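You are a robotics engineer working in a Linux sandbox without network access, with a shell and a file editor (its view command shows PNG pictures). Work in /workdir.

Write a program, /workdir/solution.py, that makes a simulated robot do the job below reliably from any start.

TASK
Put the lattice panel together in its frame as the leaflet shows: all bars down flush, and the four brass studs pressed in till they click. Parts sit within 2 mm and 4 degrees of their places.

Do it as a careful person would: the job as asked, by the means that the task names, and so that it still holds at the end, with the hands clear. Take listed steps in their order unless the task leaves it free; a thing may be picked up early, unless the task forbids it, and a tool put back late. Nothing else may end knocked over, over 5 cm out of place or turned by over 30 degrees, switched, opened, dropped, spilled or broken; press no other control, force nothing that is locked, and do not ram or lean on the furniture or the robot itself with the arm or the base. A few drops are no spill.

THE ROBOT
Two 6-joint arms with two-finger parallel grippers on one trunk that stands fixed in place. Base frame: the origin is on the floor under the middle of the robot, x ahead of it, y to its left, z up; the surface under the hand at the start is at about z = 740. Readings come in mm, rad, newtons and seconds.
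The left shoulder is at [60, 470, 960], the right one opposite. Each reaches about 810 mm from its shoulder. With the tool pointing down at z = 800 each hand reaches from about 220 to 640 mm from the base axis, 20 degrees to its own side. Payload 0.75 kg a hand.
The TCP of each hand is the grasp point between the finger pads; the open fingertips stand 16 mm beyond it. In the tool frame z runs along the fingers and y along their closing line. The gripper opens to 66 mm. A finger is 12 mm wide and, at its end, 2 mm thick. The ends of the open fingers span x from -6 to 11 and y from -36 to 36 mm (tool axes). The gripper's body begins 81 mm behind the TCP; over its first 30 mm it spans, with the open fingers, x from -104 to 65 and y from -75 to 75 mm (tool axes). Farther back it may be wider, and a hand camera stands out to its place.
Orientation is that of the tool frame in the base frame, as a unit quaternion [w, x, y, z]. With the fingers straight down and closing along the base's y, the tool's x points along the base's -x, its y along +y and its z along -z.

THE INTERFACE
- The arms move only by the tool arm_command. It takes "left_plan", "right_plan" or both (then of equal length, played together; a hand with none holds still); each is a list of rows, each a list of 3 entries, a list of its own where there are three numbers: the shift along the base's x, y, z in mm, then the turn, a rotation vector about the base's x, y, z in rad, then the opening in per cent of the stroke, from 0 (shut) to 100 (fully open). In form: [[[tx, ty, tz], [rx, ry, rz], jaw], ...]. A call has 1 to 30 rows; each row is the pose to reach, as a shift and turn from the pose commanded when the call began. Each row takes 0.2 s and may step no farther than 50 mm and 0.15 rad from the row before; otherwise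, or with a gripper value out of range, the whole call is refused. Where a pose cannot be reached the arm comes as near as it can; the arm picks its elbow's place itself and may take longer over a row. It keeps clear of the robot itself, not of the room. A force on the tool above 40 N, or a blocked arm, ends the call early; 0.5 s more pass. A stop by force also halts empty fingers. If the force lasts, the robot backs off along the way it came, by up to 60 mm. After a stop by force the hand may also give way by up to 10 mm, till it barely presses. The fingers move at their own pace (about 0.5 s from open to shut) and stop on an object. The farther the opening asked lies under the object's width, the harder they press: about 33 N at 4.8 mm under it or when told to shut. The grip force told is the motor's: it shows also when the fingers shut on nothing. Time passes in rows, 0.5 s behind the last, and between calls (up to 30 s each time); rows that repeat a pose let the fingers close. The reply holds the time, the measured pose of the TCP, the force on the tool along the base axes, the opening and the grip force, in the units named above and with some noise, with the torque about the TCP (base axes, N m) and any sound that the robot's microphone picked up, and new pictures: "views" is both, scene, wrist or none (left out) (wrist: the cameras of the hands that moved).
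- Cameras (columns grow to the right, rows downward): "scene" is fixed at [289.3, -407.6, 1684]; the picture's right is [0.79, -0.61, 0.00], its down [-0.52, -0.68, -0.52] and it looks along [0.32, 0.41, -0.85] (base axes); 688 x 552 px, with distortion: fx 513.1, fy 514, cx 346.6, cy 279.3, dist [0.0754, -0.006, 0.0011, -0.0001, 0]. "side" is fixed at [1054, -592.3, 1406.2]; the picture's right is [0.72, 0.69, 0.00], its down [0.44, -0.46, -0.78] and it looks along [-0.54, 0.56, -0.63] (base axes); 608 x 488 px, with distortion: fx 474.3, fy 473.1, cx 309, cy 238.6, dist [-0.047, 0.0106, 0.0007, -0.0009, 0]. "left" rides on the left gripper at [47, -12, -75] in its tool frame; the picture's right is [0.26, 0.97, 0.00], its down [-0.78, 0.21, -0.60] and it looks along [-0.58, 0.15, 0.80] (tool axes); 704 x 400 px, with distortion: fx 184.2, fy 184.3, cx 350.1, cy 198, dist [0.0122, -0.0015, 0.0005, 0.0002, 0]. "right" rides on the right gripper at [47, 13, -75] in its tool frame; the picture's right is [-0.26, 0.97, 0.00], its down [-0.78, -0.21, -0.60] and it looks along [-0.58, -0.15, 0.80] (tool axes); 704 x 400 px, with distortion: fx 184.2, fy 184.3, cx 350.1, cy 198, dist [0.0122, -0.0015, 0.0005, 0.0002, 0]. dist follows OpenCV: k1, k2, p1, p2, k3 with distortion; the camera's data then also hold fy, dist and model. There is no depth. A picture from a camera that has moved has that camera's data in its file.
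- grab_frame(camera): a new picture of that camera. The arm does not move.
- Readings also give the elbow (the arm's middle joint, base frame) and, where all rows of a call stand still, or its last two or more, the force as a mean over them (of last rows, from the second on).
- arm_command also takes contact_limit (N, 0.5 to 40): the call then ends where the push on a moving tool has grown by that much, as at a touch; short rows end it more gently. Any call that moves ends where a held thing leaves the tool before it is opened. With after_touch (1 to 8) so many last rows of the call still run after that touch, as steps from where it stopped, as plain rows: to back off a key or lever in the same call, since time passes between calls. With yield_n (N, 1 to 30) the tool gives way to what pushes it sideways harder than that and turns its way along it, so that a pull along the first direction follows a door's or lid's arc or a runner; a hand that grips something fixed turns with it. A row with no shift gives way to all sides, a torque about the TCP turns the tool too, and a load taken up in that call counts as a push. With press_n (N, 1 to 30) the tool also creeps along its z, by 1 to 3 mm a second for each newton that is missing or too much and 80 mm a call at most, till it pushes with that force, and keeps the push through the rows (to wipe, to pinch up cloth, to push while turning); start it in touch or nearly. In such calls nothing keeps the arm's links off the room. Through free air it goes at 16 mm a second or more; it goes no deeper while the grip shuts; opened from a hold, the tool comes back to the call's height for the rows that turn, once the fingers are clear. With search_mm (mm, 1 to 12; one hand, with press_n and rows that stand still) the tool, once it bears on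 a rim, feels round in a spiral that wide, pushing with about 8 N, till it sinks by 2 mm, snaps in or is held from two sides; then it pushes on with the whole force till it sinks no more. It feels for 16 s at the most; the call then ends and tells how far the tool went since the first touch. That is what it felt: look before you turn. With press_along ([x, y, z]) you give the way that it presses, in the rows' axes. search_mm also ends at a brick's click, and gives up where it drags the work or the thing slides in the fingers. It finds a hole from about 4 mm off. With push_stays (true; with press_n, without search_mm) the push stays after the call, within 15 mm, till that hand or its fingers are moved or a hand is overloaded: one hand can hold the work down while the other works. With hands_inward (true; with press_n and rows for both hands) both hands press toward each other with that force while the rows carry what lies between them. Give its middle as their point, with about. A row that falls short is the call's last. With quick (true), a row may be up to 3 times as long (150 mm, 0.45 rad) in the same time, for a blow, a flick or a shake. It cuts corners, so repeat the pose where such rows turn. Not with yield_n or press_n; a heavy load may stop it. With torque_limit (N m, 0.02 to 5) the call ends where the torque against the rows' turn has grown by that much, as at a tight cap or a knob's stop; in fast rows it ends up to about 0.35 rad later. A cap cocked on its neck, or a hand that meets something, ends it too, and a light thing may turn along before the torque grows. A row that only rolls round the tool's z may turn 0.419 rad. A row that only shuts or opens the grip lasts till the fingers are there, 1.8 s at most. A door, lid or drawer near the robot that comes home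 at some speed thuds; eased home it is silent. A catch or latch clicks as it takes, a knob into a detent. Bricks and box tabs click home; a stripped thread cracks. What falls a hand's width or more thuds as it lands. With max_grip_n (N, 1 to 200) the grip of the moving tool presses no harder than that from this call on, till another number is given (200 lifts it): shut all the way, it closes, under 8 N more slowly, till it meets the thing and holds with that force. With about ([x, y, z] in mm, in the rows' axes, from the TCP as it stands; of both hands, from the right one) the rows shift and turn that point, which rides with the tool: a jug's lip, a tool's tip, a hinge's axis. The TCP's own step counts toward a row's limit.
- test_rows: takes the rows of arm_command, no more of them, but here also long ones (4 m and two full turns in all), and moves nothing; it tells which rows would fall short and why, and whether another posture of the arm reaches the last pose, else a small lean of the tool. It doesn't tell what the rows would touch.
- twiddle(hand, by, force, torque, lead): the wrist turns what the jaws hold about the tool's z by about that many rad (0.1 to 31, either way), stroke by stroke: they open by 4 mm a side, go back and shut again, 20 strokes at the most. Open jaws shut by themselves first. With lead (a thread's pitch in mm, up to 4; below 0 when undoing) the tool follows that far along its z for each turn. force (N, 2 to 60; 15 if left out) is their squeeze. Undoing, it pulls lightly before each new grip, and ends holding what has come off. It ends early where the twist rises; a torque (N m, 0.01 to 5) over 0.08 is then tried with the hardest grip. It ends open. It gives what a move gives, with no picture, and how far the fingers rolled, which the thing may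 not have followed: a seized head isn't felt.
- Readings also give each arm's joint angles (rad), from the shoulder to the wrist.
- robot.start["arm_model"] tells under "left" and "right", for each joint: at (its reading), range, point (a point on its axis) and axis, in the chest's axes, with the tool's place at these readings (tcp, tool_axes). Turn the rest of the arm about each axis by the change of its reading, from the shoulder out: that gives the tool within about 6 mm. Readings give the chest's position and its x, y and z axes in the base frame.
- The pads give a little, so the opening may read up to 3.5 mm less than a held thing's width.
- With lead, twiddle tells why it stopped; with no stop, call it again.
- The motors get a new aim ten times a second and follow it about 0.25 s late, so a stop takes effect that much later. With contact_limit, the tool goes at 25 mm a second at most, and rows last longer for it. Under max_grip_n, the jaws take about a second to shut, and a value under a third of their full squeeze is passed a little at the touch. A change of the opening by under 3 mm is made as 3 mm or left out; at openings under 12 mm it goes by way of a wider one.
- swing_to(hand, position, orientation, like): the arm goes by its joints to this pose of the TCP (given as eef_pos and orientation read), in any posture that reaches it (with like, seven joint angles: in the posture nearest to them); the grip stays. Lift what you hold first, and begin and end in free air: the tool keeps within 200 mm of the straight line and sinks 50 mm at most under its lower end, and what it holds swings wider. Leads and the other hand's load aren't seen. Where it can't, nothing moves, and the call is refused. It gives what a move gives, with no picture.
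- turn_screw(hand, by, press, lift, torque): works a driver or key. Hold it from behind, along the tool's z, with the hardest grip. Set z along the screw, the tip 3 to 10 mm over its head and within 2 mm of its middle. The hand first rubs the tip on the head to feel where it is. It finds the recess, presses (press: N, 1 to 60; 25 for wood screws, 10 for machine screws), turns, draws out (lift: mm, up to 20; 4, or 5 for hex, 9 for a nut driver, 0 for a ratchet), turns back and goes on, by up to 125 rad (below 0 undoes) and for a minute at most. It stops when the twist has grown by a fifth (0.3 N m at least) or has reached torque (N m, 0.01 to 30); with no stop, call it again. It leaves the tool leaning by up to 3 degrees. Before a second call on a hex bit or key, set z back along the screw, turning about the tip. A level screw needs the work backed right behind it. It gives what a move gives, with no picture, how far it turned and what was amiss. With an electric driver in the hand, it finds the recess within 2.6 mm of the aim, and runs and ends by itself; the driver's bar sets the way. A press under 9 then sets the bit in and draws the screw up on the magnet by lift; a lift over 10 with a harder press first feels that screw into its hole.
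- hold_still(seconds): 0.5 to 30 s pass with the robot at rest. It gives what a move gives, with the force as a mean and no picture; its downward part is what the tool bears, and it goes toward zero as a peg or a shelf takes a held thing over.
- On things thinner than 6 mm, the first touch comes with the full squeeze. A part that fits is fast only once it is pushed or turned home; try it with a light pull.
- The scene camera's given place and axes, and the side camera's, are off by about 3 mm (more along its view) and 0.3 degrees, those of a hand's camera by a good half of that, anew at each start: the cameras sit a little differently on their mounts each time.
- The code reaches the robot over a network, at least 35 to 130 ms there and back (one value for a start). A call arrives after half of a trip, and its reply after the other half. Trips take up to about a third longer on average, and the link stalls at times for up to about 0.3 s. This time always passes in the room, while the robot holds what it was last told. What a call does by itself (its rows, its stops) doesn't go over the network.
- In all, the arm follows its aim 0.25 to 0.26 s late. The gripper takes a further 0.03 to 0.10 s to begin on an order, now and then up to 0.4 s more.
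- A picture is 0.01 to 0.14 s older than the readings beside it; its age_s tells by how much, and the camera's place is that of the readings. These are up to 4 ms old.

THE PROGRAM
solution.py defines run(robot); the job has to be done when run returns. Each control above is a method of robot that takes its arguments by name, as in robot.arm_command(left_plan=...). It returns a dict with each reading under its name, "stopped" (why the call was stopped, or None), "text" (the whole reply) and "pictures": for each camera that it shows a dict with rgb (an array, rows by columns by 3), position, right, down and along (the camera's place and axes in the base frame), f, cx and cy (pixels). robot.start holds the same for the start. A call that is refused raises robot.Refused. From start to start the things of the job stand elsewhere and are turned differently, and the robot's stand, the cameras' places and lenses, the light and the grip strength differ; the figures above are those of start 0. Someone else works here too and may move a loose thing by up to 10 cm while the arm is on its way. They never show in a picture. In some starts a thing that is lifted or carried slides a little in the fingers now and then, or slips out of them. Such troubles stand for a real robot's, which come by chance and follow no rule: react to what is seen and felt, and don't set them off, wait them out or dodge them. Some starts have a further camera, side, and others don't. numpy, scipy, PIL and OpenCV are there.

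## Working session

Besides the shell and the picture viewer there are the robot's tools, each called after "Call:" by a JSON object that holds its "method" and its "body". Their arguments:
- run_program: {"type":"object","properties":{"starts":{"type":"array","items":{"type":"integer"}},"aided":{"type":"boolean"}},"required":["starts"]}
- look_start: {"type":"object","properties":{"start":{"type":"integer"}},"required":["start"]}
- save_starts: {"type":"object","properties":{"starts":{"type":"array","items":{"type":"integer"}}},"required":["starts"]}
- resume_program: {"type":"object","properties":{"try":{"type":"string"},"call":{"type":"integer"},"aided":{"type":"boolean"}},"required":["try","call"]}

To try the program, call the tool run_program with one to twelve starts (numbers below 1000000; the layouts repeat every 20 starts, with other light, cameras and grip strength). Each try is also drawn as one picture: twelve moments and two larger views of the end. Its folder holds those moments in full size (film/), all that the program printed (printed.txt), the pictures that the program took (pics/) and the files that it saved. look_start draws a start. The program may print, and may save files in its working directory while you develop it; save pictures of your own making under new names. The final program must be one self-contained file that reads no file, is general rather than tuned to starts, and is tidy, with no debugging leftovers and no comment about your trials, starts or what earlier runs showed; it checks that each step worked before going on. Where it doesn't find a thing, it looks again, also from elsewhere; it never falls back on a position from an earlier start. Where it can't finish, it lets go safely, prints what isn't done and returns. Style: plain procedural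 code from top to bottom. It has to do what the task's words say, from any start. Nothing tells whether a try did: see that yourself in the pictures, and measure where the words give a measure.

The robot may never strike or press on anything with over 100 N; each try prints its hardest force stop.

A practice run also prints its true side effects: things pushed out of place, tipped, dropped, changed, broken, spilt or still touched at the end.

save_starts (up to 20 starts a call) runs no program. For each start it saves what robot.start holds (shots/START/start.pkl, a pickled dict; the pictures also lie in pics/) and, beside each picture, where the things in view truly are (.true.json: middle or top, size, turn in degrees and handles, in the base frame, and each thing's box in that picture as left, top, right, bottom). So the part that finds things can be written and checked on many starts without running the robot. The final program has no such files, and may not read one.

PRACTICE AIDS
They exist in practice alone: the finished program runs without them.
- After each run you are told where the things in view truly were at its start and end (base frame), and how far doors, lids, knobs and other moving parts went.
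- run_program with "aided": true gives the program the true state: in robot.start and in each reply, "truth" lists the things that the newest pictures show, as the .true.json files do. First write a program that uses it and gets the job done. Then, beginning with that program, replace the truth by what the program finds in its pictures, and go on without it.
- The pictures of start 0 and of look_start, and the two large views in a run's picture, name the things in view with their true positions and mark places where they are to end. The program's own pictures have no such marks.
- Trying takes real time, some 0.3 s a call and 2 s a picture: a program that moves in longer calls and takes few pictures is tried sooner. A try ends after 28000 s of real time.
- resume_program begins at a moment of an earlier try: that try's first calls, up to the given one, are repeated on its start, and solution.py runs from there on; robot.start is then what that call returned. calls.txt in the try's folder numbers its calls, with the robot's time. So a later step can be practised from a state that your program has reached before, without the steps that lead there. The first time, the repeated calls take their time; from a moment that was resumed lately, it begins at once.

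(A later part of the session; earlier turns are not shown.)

Call:
{"method": "run_program", "body": {"starts": [188,189,190,191,192,193,194,195,196,197,198,199], "aided": false}}

```text
start 188: the program ran to its end; ended at 1848 s after 937 calls; force stops 0; side effects: none; picture: runs/052_start188/film.png
truly, at the start (base frame, mm): long teak bar middle [597.0, -187.0, 752.0], turned -1.0 degrees; long teak bar middle [590.0, -231.0, 752.0], turned 0.0 degrees; long teak bar middle [587.0, -278.0, 752.0], turned 2.0 degrees; long teak bar middle [564.0, -332.0, 752.0], turned -1.0 degrees; short ash bar middle [388.0, 359.0, 752.0], turned -105.0 degrees; short ash bar middle [482.0, 397.0, 752.0], turned -82.0 degrees; short ash bar middle [551.0, 391.0, 752.0], turned -78.0 degrees; short ash bar middle [620.0, 382.0, 752.0], turned -92.0 degrees; short ash bar middle [665.0, 367.0, 752.0], turned -90.0 degrees; short ash bar middle [703.0, 367.0, 752.0], turned -92.0 degrees; brass stud middle [509.0, -380.0, 758.0], turned -90.0 degrees; brass stud middle [561.0, -380.0, 758.0], turned -90.0 degrees; brass stud middle [613.0, -380.0, 758.0], turned -90.0 degrees; brass stud middle [665.0, -380.0, 758.0], turned -90.0 degrees; lattice frame middle [572.0, 40.0, 752.0], turned -90.0 degrees
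truly, at the end (base frame, mm): long teak bar middle [508.0, 39.0, 752.0], turned 90.0 degrees; long teak bar middle [550.0, 39.0, 752.0], turned 90.0 degrees; long teak bar middle [538.0, -18.0, 768.0], turned 94.0 degrees; long teak bar middle [634.0, 39.0, 752.0], turned 90.0 degrees; short ash bar middle [323.0, -67.0, 752.0], turned 88.0 degrees; short ash bar middle [394.0, -66.0, 752.0], turned 89.0 degrees; short ash bar middle [552.0, 392.0, 752.0], turned -78.0 degrees; short ash bar middle [620.0, 382.0, 752.0], turned -92.0 degrees; short ash bar middle [665.0, 367.0, 752.0], turned -90.0 degrees; short ash bar middle [703.0, 367.0, 752.0], turned -92.0 degrees; brass stud middle [509.0, -380.0, 758.0], turned -90.0 degrees; brass stud middle [561.0, -380.0, 758.0], turned -90.0 degrees; brass stud middle [613.0, -380.0, 758.0], turned -90.0 degrees; brass stud middle [665.0, -380.0, 758.0], turned -90.0 degrees
Not done: 0 long bars, 6 short bars and 4 studs are not home.

start 189: the program ran to its end; ended at 1091 s after 588 calls; force stops 0; side effects: none; picture: runs/052_start189/film.png
truly, at the start (base frame, mm): long teak bar middle [619.0, -172.0, 752.0], turned 2.0 degrees; long teak bar middle [611.0, -232.0, 752.0], turned 2.0 degrees; long teak bar middle [575.0, -276.0, 752.0], turned 1.0 degrees; long teak bar middle [617.0, -322.0, 752.0], turned -4.0 degrees; short ash bar middle [354.0, 349.0, 752.0], turned -73.0 degrees; short ash bar middle [474.0, 406.0, 752.0], turned -105.0 degrees; short ash bar middle [557.0, 334.0, 752.0], turned -97.0 degrees; short ash bar middle [612.0, 360.0, 752.0], turned -90.0 degrees; short ash bar middle [647.0, 371.0, 752.0], turned -91.0 degrees; short ash bar middle [696.0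, 430.0, 752.0], turned -89.0 degrees; brass stud middle [509.0, -380.0, 758.0], turned -90.0 degrees; brass stud middle [561.0, -380.0, 758.0], turned -90.0 degrees; brass stud middle [613.0, -380.0, 758.0], turned -90.0 degrees; brass stud middle [665.0, -380.0, 758.0], turned -90.0 degrees; tool tray middle [395.0, -700.0, 757.0], turned -90.0 degrees; pocket level middle [467.0, -700.0, 760.0], turned -87.0 degrees
truly, at the end (base frame, mm): long teak bar middle [509.0, 40.0, 752.0], turned 90.0 degrees; long teak bar middle [593.0, 40.0, 752.0], turned 90.0 degrees; long teak bar middle [635.0, 40.0, 752.0], turned -90.0 degrees; long teak bar middle [551.0, 40.0, 752.0], turned 90.0 degrees; short ash bar middle [573.0, 145.0, 752.0], turned 180.0 degrees; short ash bar middle [572.0, 103.0, 752.0], turned 180.0 degrees; short ash bar middle [572.0, 19.0, 752.0], turned 0.0 degrees; short ash bar middle [572.0, 61.0, 752.0], turned 0.0 degrees; short ash bar middle [572.0, -23.0, 752.0], turned 180.0 degrees; short ash bar middle [572.0, -65.0, 752.0], turned 180.0 degrees; brass stud middle [461.0, -113.0, 764.0], turned -91.0 degrees; brass stud middle [684.0, 193.0, 764.0], turned -16.0 degrees; brass stud middle [462.0, 193.0, 764.0], turned 15.0 degrees; brass stud middle [683.0, -113.0, 764.0], turned -105.0 degrees
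Done: all bars are flush and the four studs have clicked.

start 190: the program ran to its end; ended at 1119 s after 597 calls; force stops 0; side effects: none; picture: runs/052_start190/film.png
truly, at the start (base frame, mm): long teak bar middle [578.0, -183.0, 752.0], turned 3.0 degrees; long teak bar middle [596.0, -234.0, 752.0], turned -2.0 degrees; long teak bar middle [592.0, -278.0, 752.0], turned -2.0 degrees; long teak bar middle [482.0, -328.0, 752.0], turned -3.0 degrees; short ash bar middle [380.0, 331.0, 752.0], turned -102.0 degrees; short ash bar middle [482.0, 418.0, 752.0], turned -74.0 degrees; short ash bar middle [567.0, 373.0, 752.0], turned -91.0 degrees; short ash bar middle [608.0, 361.0, 752.0], turned -96.0 degrees; short ash bar middle [667.0, 373.0, 752.0], turned -88.0 degrees; short ash bar middle [740.0, 397.0, 752.0], turned -96.0 degrees; brass stud middle [509.0, -380.0, 758.0], turned -90.0 degrees; brass stud middle [561.0, -380.0, 758.0], turned -90.0 degrees; brass stud middle [613.0, -380.0, 758.0], turned -90.0 degrees; brass stud middle [665.0, -380.0, 758.0], turned -90.0 degrees; lattice frame middle [572.0, 40.0, 752.0], turned -90.0 degrees
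truly, at the end (base frame, mm): long teak bar middle [509.0, 41.0, 752.0], turned 90.0 degrees; long teak bar middle [551.0, 40.0, 752.0], turned 90.0 degrees; long teak bar middle [593.0, 40.0, 752.0], turned 90.0 degrees; long teak bar middle [635.0, 40.0, 752.0], turned 90.0 degrees; short ash bar middle [572.0, 145.0, 752.0], turned 0.0 degrees; short ash bar middle [572.0, 61.0, 752.0], turned 0.0 degrees; short ash bar middle [572.0, 19.0, 752.0], turned 0.0 degrees; short ash bar middle [572.0, 103.0, 752.0], turned 0.0 degrees; short ash bar middle [572.0, -23.0, 752.0], turned 180.0 degrees; short ash bar middle [572.0, -65.0, 752.0], turned 0.0 degrees; brass stud middle [683.0, -113.0, 764.0], turned -1.0 degrees; brass stud middle [684.0, 193.0, 764.0], turned -2.0 degrees; brass stud middle [462.0, 193.0, 764.0], turned 18.0 degrees; brass stud middle [613.0, -6.0, 754.0], turned 170.0 degrees
Not done: 0 long bars, 0 short bars and 1 studs are not home.

start 191: the program ran to its end; ended at 1020 s after 578 calls; force stops 0; side effects: none; picture: runs/052_start191/film.png
truly, at the start (base frame, mm): long teak bar middle [624.0, -188.0, 752.0], turned -3.0 degrees; long teak bar middle [588.0, -236.0, 752.0], turned -3.0 degrees; long teak bar middle [612.0, -274.0, 752.0], turned 1.0 degrees; long teak bar middle [502.0, -326.0, 752.0], turned 2.0 degrees; short ash bar middle [378.0, 309.0, 752.0], turned -114.0 degrees; short ash bar middle [491.0, 340.0, 752.0], turned -74.0 degrees; short ash bar middle [575.0, 343.0, 752.0], turned -89.0 degrees; short ash bar middle [613.0, 363.0, 752.0], turned -88.0 degrees; short ash bar middle [650.0, 349.0, 752.0], turned -91.0 degrees; short ash bar middle [709.0, 385.0, 752.0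], turned -80.0 degrees; brass stud middle [509.0, -380.0, 758.0], turned -90.0 degrees; brass stud middle [561.0, -380.0, 758.0], turned -90.0 degrees; brass stud middle [613.0, -380.0, 758.0], turned -90.0 degrees; brass stud middle [665.0, -380.0, 758.0], turned -90.0 degrees; lattice frame middle [572.0, 40.0, 752.0], turned -90.0 degrees
truly, at the end (base frame, mm): long teak bar middle [509.0, 39.0, 752.0], turned 90.0 degrees; long teak bar middle [551.0, 39.0, 752.0], turned 90.0 degrees; long teak bar middle [593.0, 39.0, 752.0], turned 90.0 degrees; long teak bar middle [635.0, 39.0, 752.0], turned 90.0 degrees; short ash bar middle [572.0, 144.0, 752.0], turned 0.0 degrees; short ash bar middle [572.0, 60.0, 752.0], turned 0.0 degrees; short ash bar middle [572.0, 102.0, 752.0], turned 0.0 degrees; short ash bar middle [572.0, 18.0, 752.0], turned 0.0 degrees; short ash bar middle [572.0, -24.0, 752.0], turned 180.0 degrees; short ash bar middle [572.0, -66.0, 752.0], turned 180.0 degrees; brass stud middle [461.0, -114.0, 764.0], turned -16.0 degrees; brass stud middle [683.0, -114.0, 764.0], turned -135.0 degrees; brass stud middle [683.0, 192.0, 764.0], turned 1.0 degrees; brass stud middle [461.0, 192.0, 764.0], turned -90.0 degrees
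Done: all bars are flush and the four studs have clicked.

start 192: the program ran to its end; ended at 1041 s after 565 calls; force stops 2, the hardest at 40 N; side effects: none; picture: runs/052_start192/film.png
truly, at the start (base frame, mm): long teak bar middle [597.0, -175.0, 752.0], turned 3.0 degrees; long teak bar middle [590.0, -217.0, 752.0], turned 2.0 degrees; long teak bar middle [603.0, -277.0, 752.0], turned 3.0 degrees; long teak bar middle [593.0, -320.0, 752.0], turned -1.0 degrees; short ash bar middle [441.0, 394.0, 752.0], turned -93.0 degrees; short ash bar middle [500.0, 380.0, 752.0], turned -83.0 degrees; short ash bar middle [569.0, 340.0, 752.0], turned -85.0 degrees; short ash bar middle [610.0, 376.0, 752.0], turned -88.0 degrees; short ash bar middle [659.0, 357.0, 752.0], turned -94.0 degrees; short ash bar middle [706.0, 420.0, 752.0], turned -93.0 degrees; brass stud middle [509.0, -380.0, 758.0], turned -90.0 degrees; brass stud middle [561.0, -380.0, 758.0], turned -90.0 degrees; brass stud middle [613.0, -380.0, 758.0], turned -90.0 degrees; brass stud middle [665.0, -380.0, 758.0], turned -90.0 degrees; lattice frame middle [572.0, 40.0, 752.0], turned -90.0 degrees
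truly, at the end (base frame, mm): long teak bar middle [509.0, 40.0, 752.0], turned 90.0 degrees; long teak bar middle [551.0, 40.0, 752.0], turned 90.0 degrees; long teak bar middle [635.0, 40.0, 752.0], turned 90.0 degrees; long teak bar middle [593.0, 40.0, 752.0], turned 90.0 degrees; short ash bar middle [572.0, 145.0, 752.0], turned 0.0 degrees; short ash bar middle [572.0, 103.0, 752.0], turned 0.0 degrees; short ash bar middle [572.0, 61.0, 752.0], turned 0.0 degrees; short ash bar middle [572.0, 19.0, 752.0], turned 0.0 degrees; short ash bar middle [572.0, -23.0, 752.0], turned 180.0 degrees; short ash bar middle [572.0, -65.0, 752.0], turned 180.0 degrees; brass stud middle [461.0, -112.0, 764.0], turned -17.0 degrees; brass stud middle [683.0, -113.0, 764.0], turned -16.0 degrees; brass stud middle [461.0, 194.0, 764.0], turned 30.0 degrees; brass stud middle [683.0, 193.0, 764.0], turned 2.0 degrees
Done: all bars are flush and the four studs have clicked.

start 193: the program ran to its end; ended at 1131 s after 606 calls; force stops 0; side effects: none; picture: runs/052_start193/film.png
truly, at the start (base frame, mm): long teak bar middle [613.0, -179.0, 752.0], turned 0.0 degrees; long teak bar middle [582.0, -233.0, 752.0], turned -3.0 degrees; long teak bar middle [604.0, -277.0, 752.0], turned 1.0 degrees; long teak bar middle [558.0, -326.0, 752.0], turned -5.0 degrees; short ash bar middle [449.0, 370.0, 752.0], turned -87.0 degrees; short ash bar middle [513.0, 331.0, 752.0], turned -84.0 degrees; short ash bar middle [565.0, 400.0, 752.0], turned -88.0 degrees; short ash bar middle [616.0, 356.0, 752.0], turned -92.0 degrees; short ash bar middle [660.0, 354.0, 752.0], turned -89.0 degrees; short ash bar middle [701.0, 399.0, 752.0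], turned -91.0 degrees; brass stud middle [509.0, -380.0, 758.0], turned -90.0 degrees; brass stud middle [561.0, -380.0, 758.0], turned -90.0 degrees; brass stud middle [613.0, -380.0, 758.0], turned -90.0 degrees; brass stud middle [665.0, -380.0, 758.0], turned -90.0 degrees; lattice frame middle [572.0, 40.0, 752.0], turned -90.0 degrees
truly, at the end (base frame, mm): long teak bar middle [509.0, 40.0, 752.0], turned 90.0 degrees; long teak bar middle [551.0, 39.0, 752.0], turned 90.0 degrees; long teak bar middle [593.0, 39.0, 752.0], turned 90.0 degrees; long teak bar middle [635.0, 39.0, 752.0], turned 90.0 degrees; short ash bar middle [572.0, 145.0, 752.0], turned 0.0 degrees; short ash bar middle [572.0, 19.0, 752.0], turned 180.0 degrees; short ash bar middle [572.0, 103.0, 752.0], turned 0.0 degrees; short ash bar middle [572.0, 61.0, 752.0], turned 0.0 degrees; short ash bar middle [572.0, -23.0, 752.0], turned 180.0 degrees; short ash bar middle [572.0, -65.0, 752.0], turned 180.0 degrees; brass stud middle [461.0, -113.0, 764.0], turned -106.0 degrees; brass stud middle [683.0, -114.0, 764.0], turned -16.0 degrees; brass stud middle [461.0, 193.0, 764.0], turned -76.0 degrees; brass stud middle [683.0, 192.0, 764.0], turned 15.0 degrees
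Done: all bars are flush and the four studs have clicked.

start 194: the program ran to its end; ended at 1074 s after 579 calls; force stops 0; side effects: none; picture: runs/052_start194/film.png
truly, at the start (base frame, mm): long teak bar middle [558.0, -176.0, 752.0], turned 4.0 degrees; long teak bar middle [635.0, -238.0, 752.0], turned -1.0 degrees; long teak bar middle [610.0, -279.0, 752.0], turned -1.0 degrees; long teak bar middle [594.0, -329.0, 752.0], turned -1.0 degrees; short ash bar middle [348.0, 281.0, 752.0], turned -128.0 degrees; short ash bar middle [466.0, 352.0, 752.0], turned -82.0 degrees; short ash bar middle [542.0, 413.0, 752.0], turned -84.0 degrees; short ash bar middle [599.0, 422.0, 752.0], turned -83.0 degrees; short ash bar middle [660.0, 374.0, 752.0], turned -94.0 degrees; short ash bar middle [723.0, 389.0, 752.0], turned -77.0 degrees; brass stud middle [509.0, -380.0, 758.0], turned -90.0 degrees; brass stud middle [561.0, -380.0, 758.0], turned -90.0 degrees; brass stud middle [613.0, -380.0, 758.0], turned -90.0 degrees; brass stud middle [665.0, -380.0, 758.0], turned -90.0 degrees; lattice frame middle [572.0, 40.0, 752.0], turned -90.0 degrees
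truly, at the end (base frame, mm): long teak bar middle [551.0, 40.0, 752.0], turned 90.0 degrees; long teak bar middle [509.0, 40.0, 752.0], turned 90.0 degrees; long teak bar middle [593.0, 40.0, 752.0], turned 90.0 degrees; long teak bar middle [635.0, 40.0, 752.0], turned 90.0 degrees; short ash bar middle [572.0, 145.0, 752.0], turned 0.0 degrees; short ash bar middle [572.0, 61.0, 752.0], turned 0.0 degrees; short ash bar middle [572.0, 103.0, 752.0], turned 0.0 degrees; short ash bar middle [572.0, 19.0, 752.0], turned 0.0 degrees; short ash bar middle [572.0, -23.0, 752.0], turned 180.0 degrees; short ash bar middle [572.0, -65.0, 752.0], turned 180.0 degrees; brass stud middle [461.0, -113.0, 764.0], turned -59.0 degrees; brass stud middle [683.0, -113.0, 764.0], turned -150.0 degrees; brass stud middle [683.0, 193.0, 764.0], turned -1.0 degrees; brass stud middle [461.0, 193.0, 764.0], turned 15.0 degrees
Done: all bars are flush and the four studs have clicked.

start 195: the program ran to its end; ended at 1087 s after 599 calls; force stops 0; side effects: none; picture: runs/052_start195/film.png
truly, at the start (base frame, mm): long teak bar middle [679.0, -187.0, 752.0], turned -3.0 degrees; long teak bar middle [589.0, -235.0, 752.0], turned -2.0 degrees; long teak bar middle [612.0, -274.0, 752.0], turned 0.0 degrees; long teak bar middle [598.0, -328.0, 752.0], turned 2.0 degrees; short ash bar middle [382.0, 284.0, 752.0], turned -81.0 degrees; short ash bar middle [521.0, 402.0, 752.0], turned -97.0 degrees; short ash bar middle [571.0, 374.0, 752.0], turned -93.0 degrees; short ash bar middle [613.0, 365.0, 752.0], turned -86.0 degrees; short ash bar middle [658.0, 374.0, 752.0], turned -89.0 degrees; short ash bar middle [711.0, 399.0, 752.0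], turned -90.0 degrees; brass stud middle [509.0, -380.0, 758.0], turned -90.0 degrees; brass stud middle [561.0, -380.0, 758.0], turned -90.0 degrees; brass stud middle [613.0, -380.0, 758.0], turned -90.0 degrees; brass stud middle [665.0, -380.0, 758.0], turned -90.0 degrees; lattice frame middle [572.0, 40.0, 752.0], turned -90.0 degrees
truly, at the end (base frame, mm): long teak bar middle [510.0, 40.0, 752.0], turned 90.0 degrees; long teak bar middle [552.0, 40.0, 752.0], turned 90.0 degrees; long teak bar middle [636.0, 40.0, 752.0], turned 90.0 degrees; long teak bar middle [594.0, 40.0, 752.0], turned 90.0 degrees; short ash bar middle [573.0, 145.0, 752.0], turned 180.0 degrees; short ash bar middle [573.0, 19.0, 752.0], turned 0.0 degrees; short ash bar middle [573.0, 61.0, 752.0], turned 180.0 degrees; short ash bar middle [573.0, 103.0, 752.0], turned 0.0 degrees; short ash bar middle [573.0, -23.0, 752.0], turned 180.0 degrees; short ash bar middle [573.0, -65.0, 752.0], turned 180.0 degrees; brass stud middle [462.0, -112.0, 764.0], turned -89.0 degrees; brass stud middle [684.0, 193.0, 764.0], turned -8.0 degrees; brass stud middle [462.0, 194.0, 764.0], turned -90.0 degrees; brass stud middle [684.0, -113.0, 764.0], turned -112.0 degrees
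Done: all bars are flush and the four studs have clicked.

start 196: the program ran to its end; ended at 1082 s after 604 calls; force stops 0; side effects: none; picture: runs/052_start196/film.png
truly, at the start (base frame, mm): long teak bar middle [635.0, -175.0, 752.0], turned 3.0 degrees; long teak bar middle [523.0, -215.0, 752.0], turned 1.0 degrees; long teak bar middle [593.0, -277.0, 752.0], turned -3.0 degrees; long teak bar middle [612.0, -325.0, 752.0], turned 3.0 degrees; short ash bar middle [435.0, 372.0, 752.0], turned -89.0 degrees; short ash bar middle [521.0, 426.0, 752.0], turned -93.0 degrees; short ash bar middle [564.0, 344.0, 752.0], turned -90.0 degrees; short ash bar middle [612.0, 359.0, 752.0], turned -92.0 degrees; short ash bar middle [660.0, 391.0, 752.0], turned -85.0 degrees; short ash bar middle [702.0, 385.0, 752.0], turned -88.0 degrees; brass stud middle [509.0, -380.0, 758.0], turned -90.0 degrees; brass stud middle [561.0, -380.0, 758.0], turned -90.0 degrees; brass stud middle [613.0, -380.0, 758.0], turned -90.0 degrees; brass stud middle [665.0, -380.0, 758.0], turned -90.0 degrees; lattice frame middle [572.0, 40.0, 752.0], turned -90.0 degrees
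truly, at the end (base frame, mm): long teak bar middle [508.0, 39.0, 752.0], turned 90.0 degrees; long teak bar middle [550.0, 39.0, 752.0], turned 90.0 degrees; long teak bar middle [634.0, 39.0, 752.0], turned 90.0 degrees; long teak bar middle [592.0, 39.0, 752.0], turned 90.0 degrees; short ash bar middle [571.0, 102.0, 752.0], turned 0.0 degrees; short ash bar middle [571.0, 144.0, 752.0], turned 0.0 degrees; short ash bar middle [571.0, 60.0, 752.0], turned 0.0 degrees; short ash bar middle [571.0, 18.0, 752.0], turned 0.0 degrees; short ash bar middle [571.0, -24.0, 752.0], turned -180.0 degrees; short ash bar middle [571.0, -66.0, 752.0], turned 180.0 degrees; brass stud middle [460.0, -114.0, 764.0], turned -14.0 degrees; brass stud middle [460.0, 192.0, 764.0], turned -13.0 degrees; brass stud middle [682.0, 192.0, 764.0], turned -9.0 degrees; brass stud middle [682.0, -114.0, 764.0], turned -31.0 degrees
Done: all bars are flush and the four studs have clicked.

start 197: the program ran to its end; ended at 1133 s after 582 calls; force stops 0; side effects: none; picture: runs/052_start197/film.png
truly, at the start (base frame, mm): long teak bar middle [612.0, -182.0, 752.0], turned 1.0 degrees; long teak bar middle [519.0, -221.0, 752.0], turned -3.0 degrees; long teak bar middle [575.0, -266.0, 752.0], turned -1.0 degrees; long teak bar middle [569.0, -316.0, 752.0], turned 3.0 degrees; short ash bar middle [394.0, 284.0, 752.0], turned -102.0 degrees; short ash bar middle [506.0, 419.0, 752.0], turned -92.0 degrees; short ash bar middle [559.0, 368.0, 752.0], turned -90.0 degrees; short ash bar middle [601.0, 343.0, 752.0], turned -94.0 degrees; short ash bar middle [668.0, 376.0, 752.0], turned -92.0 degrees; short ash bar middle [762.0, 394.0, 752.0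], turned -109.0 degrees; brass stud middle [509.0, -380.0, 758.0], turned -90.0 degrees; brass stud middle [561.0, -380.0, 758.0], turned -90.0 degrees; brass stud middle [613.0, -380.0, 758.0], turned -90.0 degrees; brass stud middle [665.0, -380.0, 758.0], turned -90.0 degrees; lattice frame middle [572.0, 40.0, 752.0], turned -90.0 degrees
truly, at the end (base frame, mm): long teak bar middle [509.0, 40.0, 752.0], turned 90.0 degrees; long teak bar middle [551.0, 40.0, 752.0], turned 90.0 degrees; long teak bar middle [635.0, 40.0, 752.0], turned 90.0 degrees; long teak bar middle [593.0, 40.0, 752.0], turned 90.0 degrees; short ash bar middle [573.0, 145.0, 752.0], turned 0.0 degrees; short ash bar middle [572.0, 103.0, 752.0], turned 0.0 degrees; short ash bar middle [572.0, 61.0, 752.0], turned 0.0 degrees; short ash bar middle [572.0, 19.0, 752.0], turned 0.0 degrees; short ash bar middle [572.0, -23.0, 752.0], turned 180.0 degrees; short ash bar middle [572.0, -65.0, 752.0], turned 0.0 degrees; brass stud middle [461.0, -112.0, 764.0], turned -15.0 degrees; brass stud middle [684.0, 193.0, 764.0], turned -77.0 degrees; brass stud middle [462.0, 194.0, 764.0], turned 0.0 degrees; brass stud middle [683.0, -113.0, 764.0], turned -105.0 degrees
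Done: all bars are flush and the four studs have clicked.

start 198: the program ran to its end; ended at 1763 s after 748 calls; force stops 0; side effects: none; picture: runs/052_start198/film.png
truly, at the start (base frame, mm): long teak bar middle [613.0, -182.0, 752.0], turned -1.0 degrees; long teak bar middle [588.0, -228.0, 752.0], turned -3.0 degrees; long teak bar middle [591.0, -269.0, 752.0], turned -2.0 degrees; long teak bar middle [594.0, -326.0, 752.0], turned -5.0 degrees; short ash bar middle [381.0, 286.0, 752.0], turned -92.0 degrees; short ash bar middle [474.0, 357.0, 752.0], turned -97.0 degrees; short ash bar middle [534.0, 382.0, 752.0], turned -82.0 degrees; short ash bar middle [592.0, 338.0, 752.0], turned -96.0 degrees; short ash bar middle [638.0, 369.0, 752.0], turned -92.0 degrees; short ash bar middle [737.0, 386.0, 752.0], turned -61.0 degrees; brass stud middle [509.0, -380.0, 758.0], turned -90.0 degrees; brass stud middle [561.0, -380.0, 758.0], turned -90.0 degrees; brass stud middle [613.0, -380.0, 758.0], turned -90.0 degrees; brass stud middle [665.0, -380.0, 758.0], turned -90.0 degrees; tool tray middle [395.0, -700.0, 757.0], turned -90.0 degrees; pocket level middle [467.0, -700.0, 760.0], turned -87.0 degrees
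truly, at the end (base frame, mm): long teak bar middle [635.0, 40.0, 752.0], turned 90.0 degrees; long teak bar middle [509.0, 40.0, 752.0], turned 90.0 degrees; long teak bar middle [593.0, 40.0, 752.0], turned 90.0 degrees; long teak bar middle [551.0, 40.0, 752.0], turned 90.0 degrees; short ash bar middle [572.0, 145.0, 752.0], turned 0.0 degrees; short ash bar middle [572.0, 103.0, 752.0], turned 180.0 degrees; short ash bar middle [572.0, 61.0, 752.0], turned 0.0 degrees; short ash bar middle [572.0, 19.0, 752.0], turned 0.0 degrees; short ash bar middle [572.0, -23.0, 752.0], turned 180.0 degrees; short ash bar middle [572.0, -65.0, 752.0], turned 180.0 degrees; brass stud middle [461.0, -113.0, 764.0], turned -30.0 degrees; brass stud middle [684.0, 192.0, 764.0], turned -17.0 degrees; brass stud middle [462.0, 193.0, 764.0], turned -104.0 degrees; brass stud middle [683.0, -114.0, 764.0], turned -30.0 degrees
Done: all bars are flush and the four studs have clicked.

start 199: the program ran to its end; ended at 1030 s after 564 calls; force stops 0; side effects: none; picture: runs/052_start199/film.png
truly, at the start (base frame, mm): long teak bar middle [685.0, -189.0, 752.0], turned -1.0 degrees; long teak bar middle [609.0, -239.0, 752.0], turned -1.0 degrees; long teak bar middle [600.0, -273.0, 752.0], turned 1.0 degrees; long teak bar middle [583.0, -320.0, 752.0], turned -4.0 degrees; short ash bar middle [362.0, 331.0, 752.0], turned -112.0 degrees; short ash bar middle [458.0, 388.0, 752.0], turned -87.0 degrees; short ash bar middle [541.0, 359.0, 752.0], turned -70.0 degrees; short ash bar middle [614.0, 388.0, 752.0], turned -89.0 degrees; short ash bar middle [654.0, 360.0, 752.0], turned -93.0 degrees; short ash bar middle [706.0, 373.0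, 752.0], turned -92.0 degrees; brass stud middle [509.0, -380.0, 758.0], turned -90.0 degrees; brass stud middle [561.0, -380.0, 758.0], turned -90.0 degrees; brass stud middle [613.0, -380.0, 758.0], turned -90.0 degrees; brass stud middle [665.0, -380.0, 758.0], turned -90.0 degrees; tool tray middle [395.0, -700.0, 757.0], turned -90.0 degrees; pocket level middle [467.0, -700.0, 760.0], turned -87.0 degrees
truly, at the end (base frame, mm): long teak bar middle [509.0, 40.0, 752.0], turned 90.0 degrees; long teak bar middle [635.0, 40.0, 752.0], turned 90.0 degrees; long teak bar middle [551.0, 40.0, 752.0], turned 90.0 degrees; long teak bar middle [593.0, 40.0, 752.0], turned 90.0 degrees; short ash bar middle [572.0, 145.0, 752.0], turned 0.0 degrees; short ash bar middle [572.0, 103.0, 752.0], turned 0.0 degrees; short ash bar middle [572.0, 19.0, 752.0], turned 0.0 degrees; short ash bar middle [572.0, 61.0, 752.0], turned 0.0 degrees; short ash bar middle [572.0, -23.0, 752.0], turned 180.0 degrees; short ash bar middle [572.0, -65.0, 752.0], turned 180.0 degrees; brass stud middle [460.0, -113.0, 764.0], turned -93.0 degrees; brass stud middle [462.0, 193.0, 764.0], turned -105.0 degrees; brass stud middle [682.0, -114.0, 764.0], turned -18.0 degrees; brass stud middle [684.0, 192.0, 764.0], turned 17.0 degrees
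Done: all bars are flush and the four studs have clicked.
```

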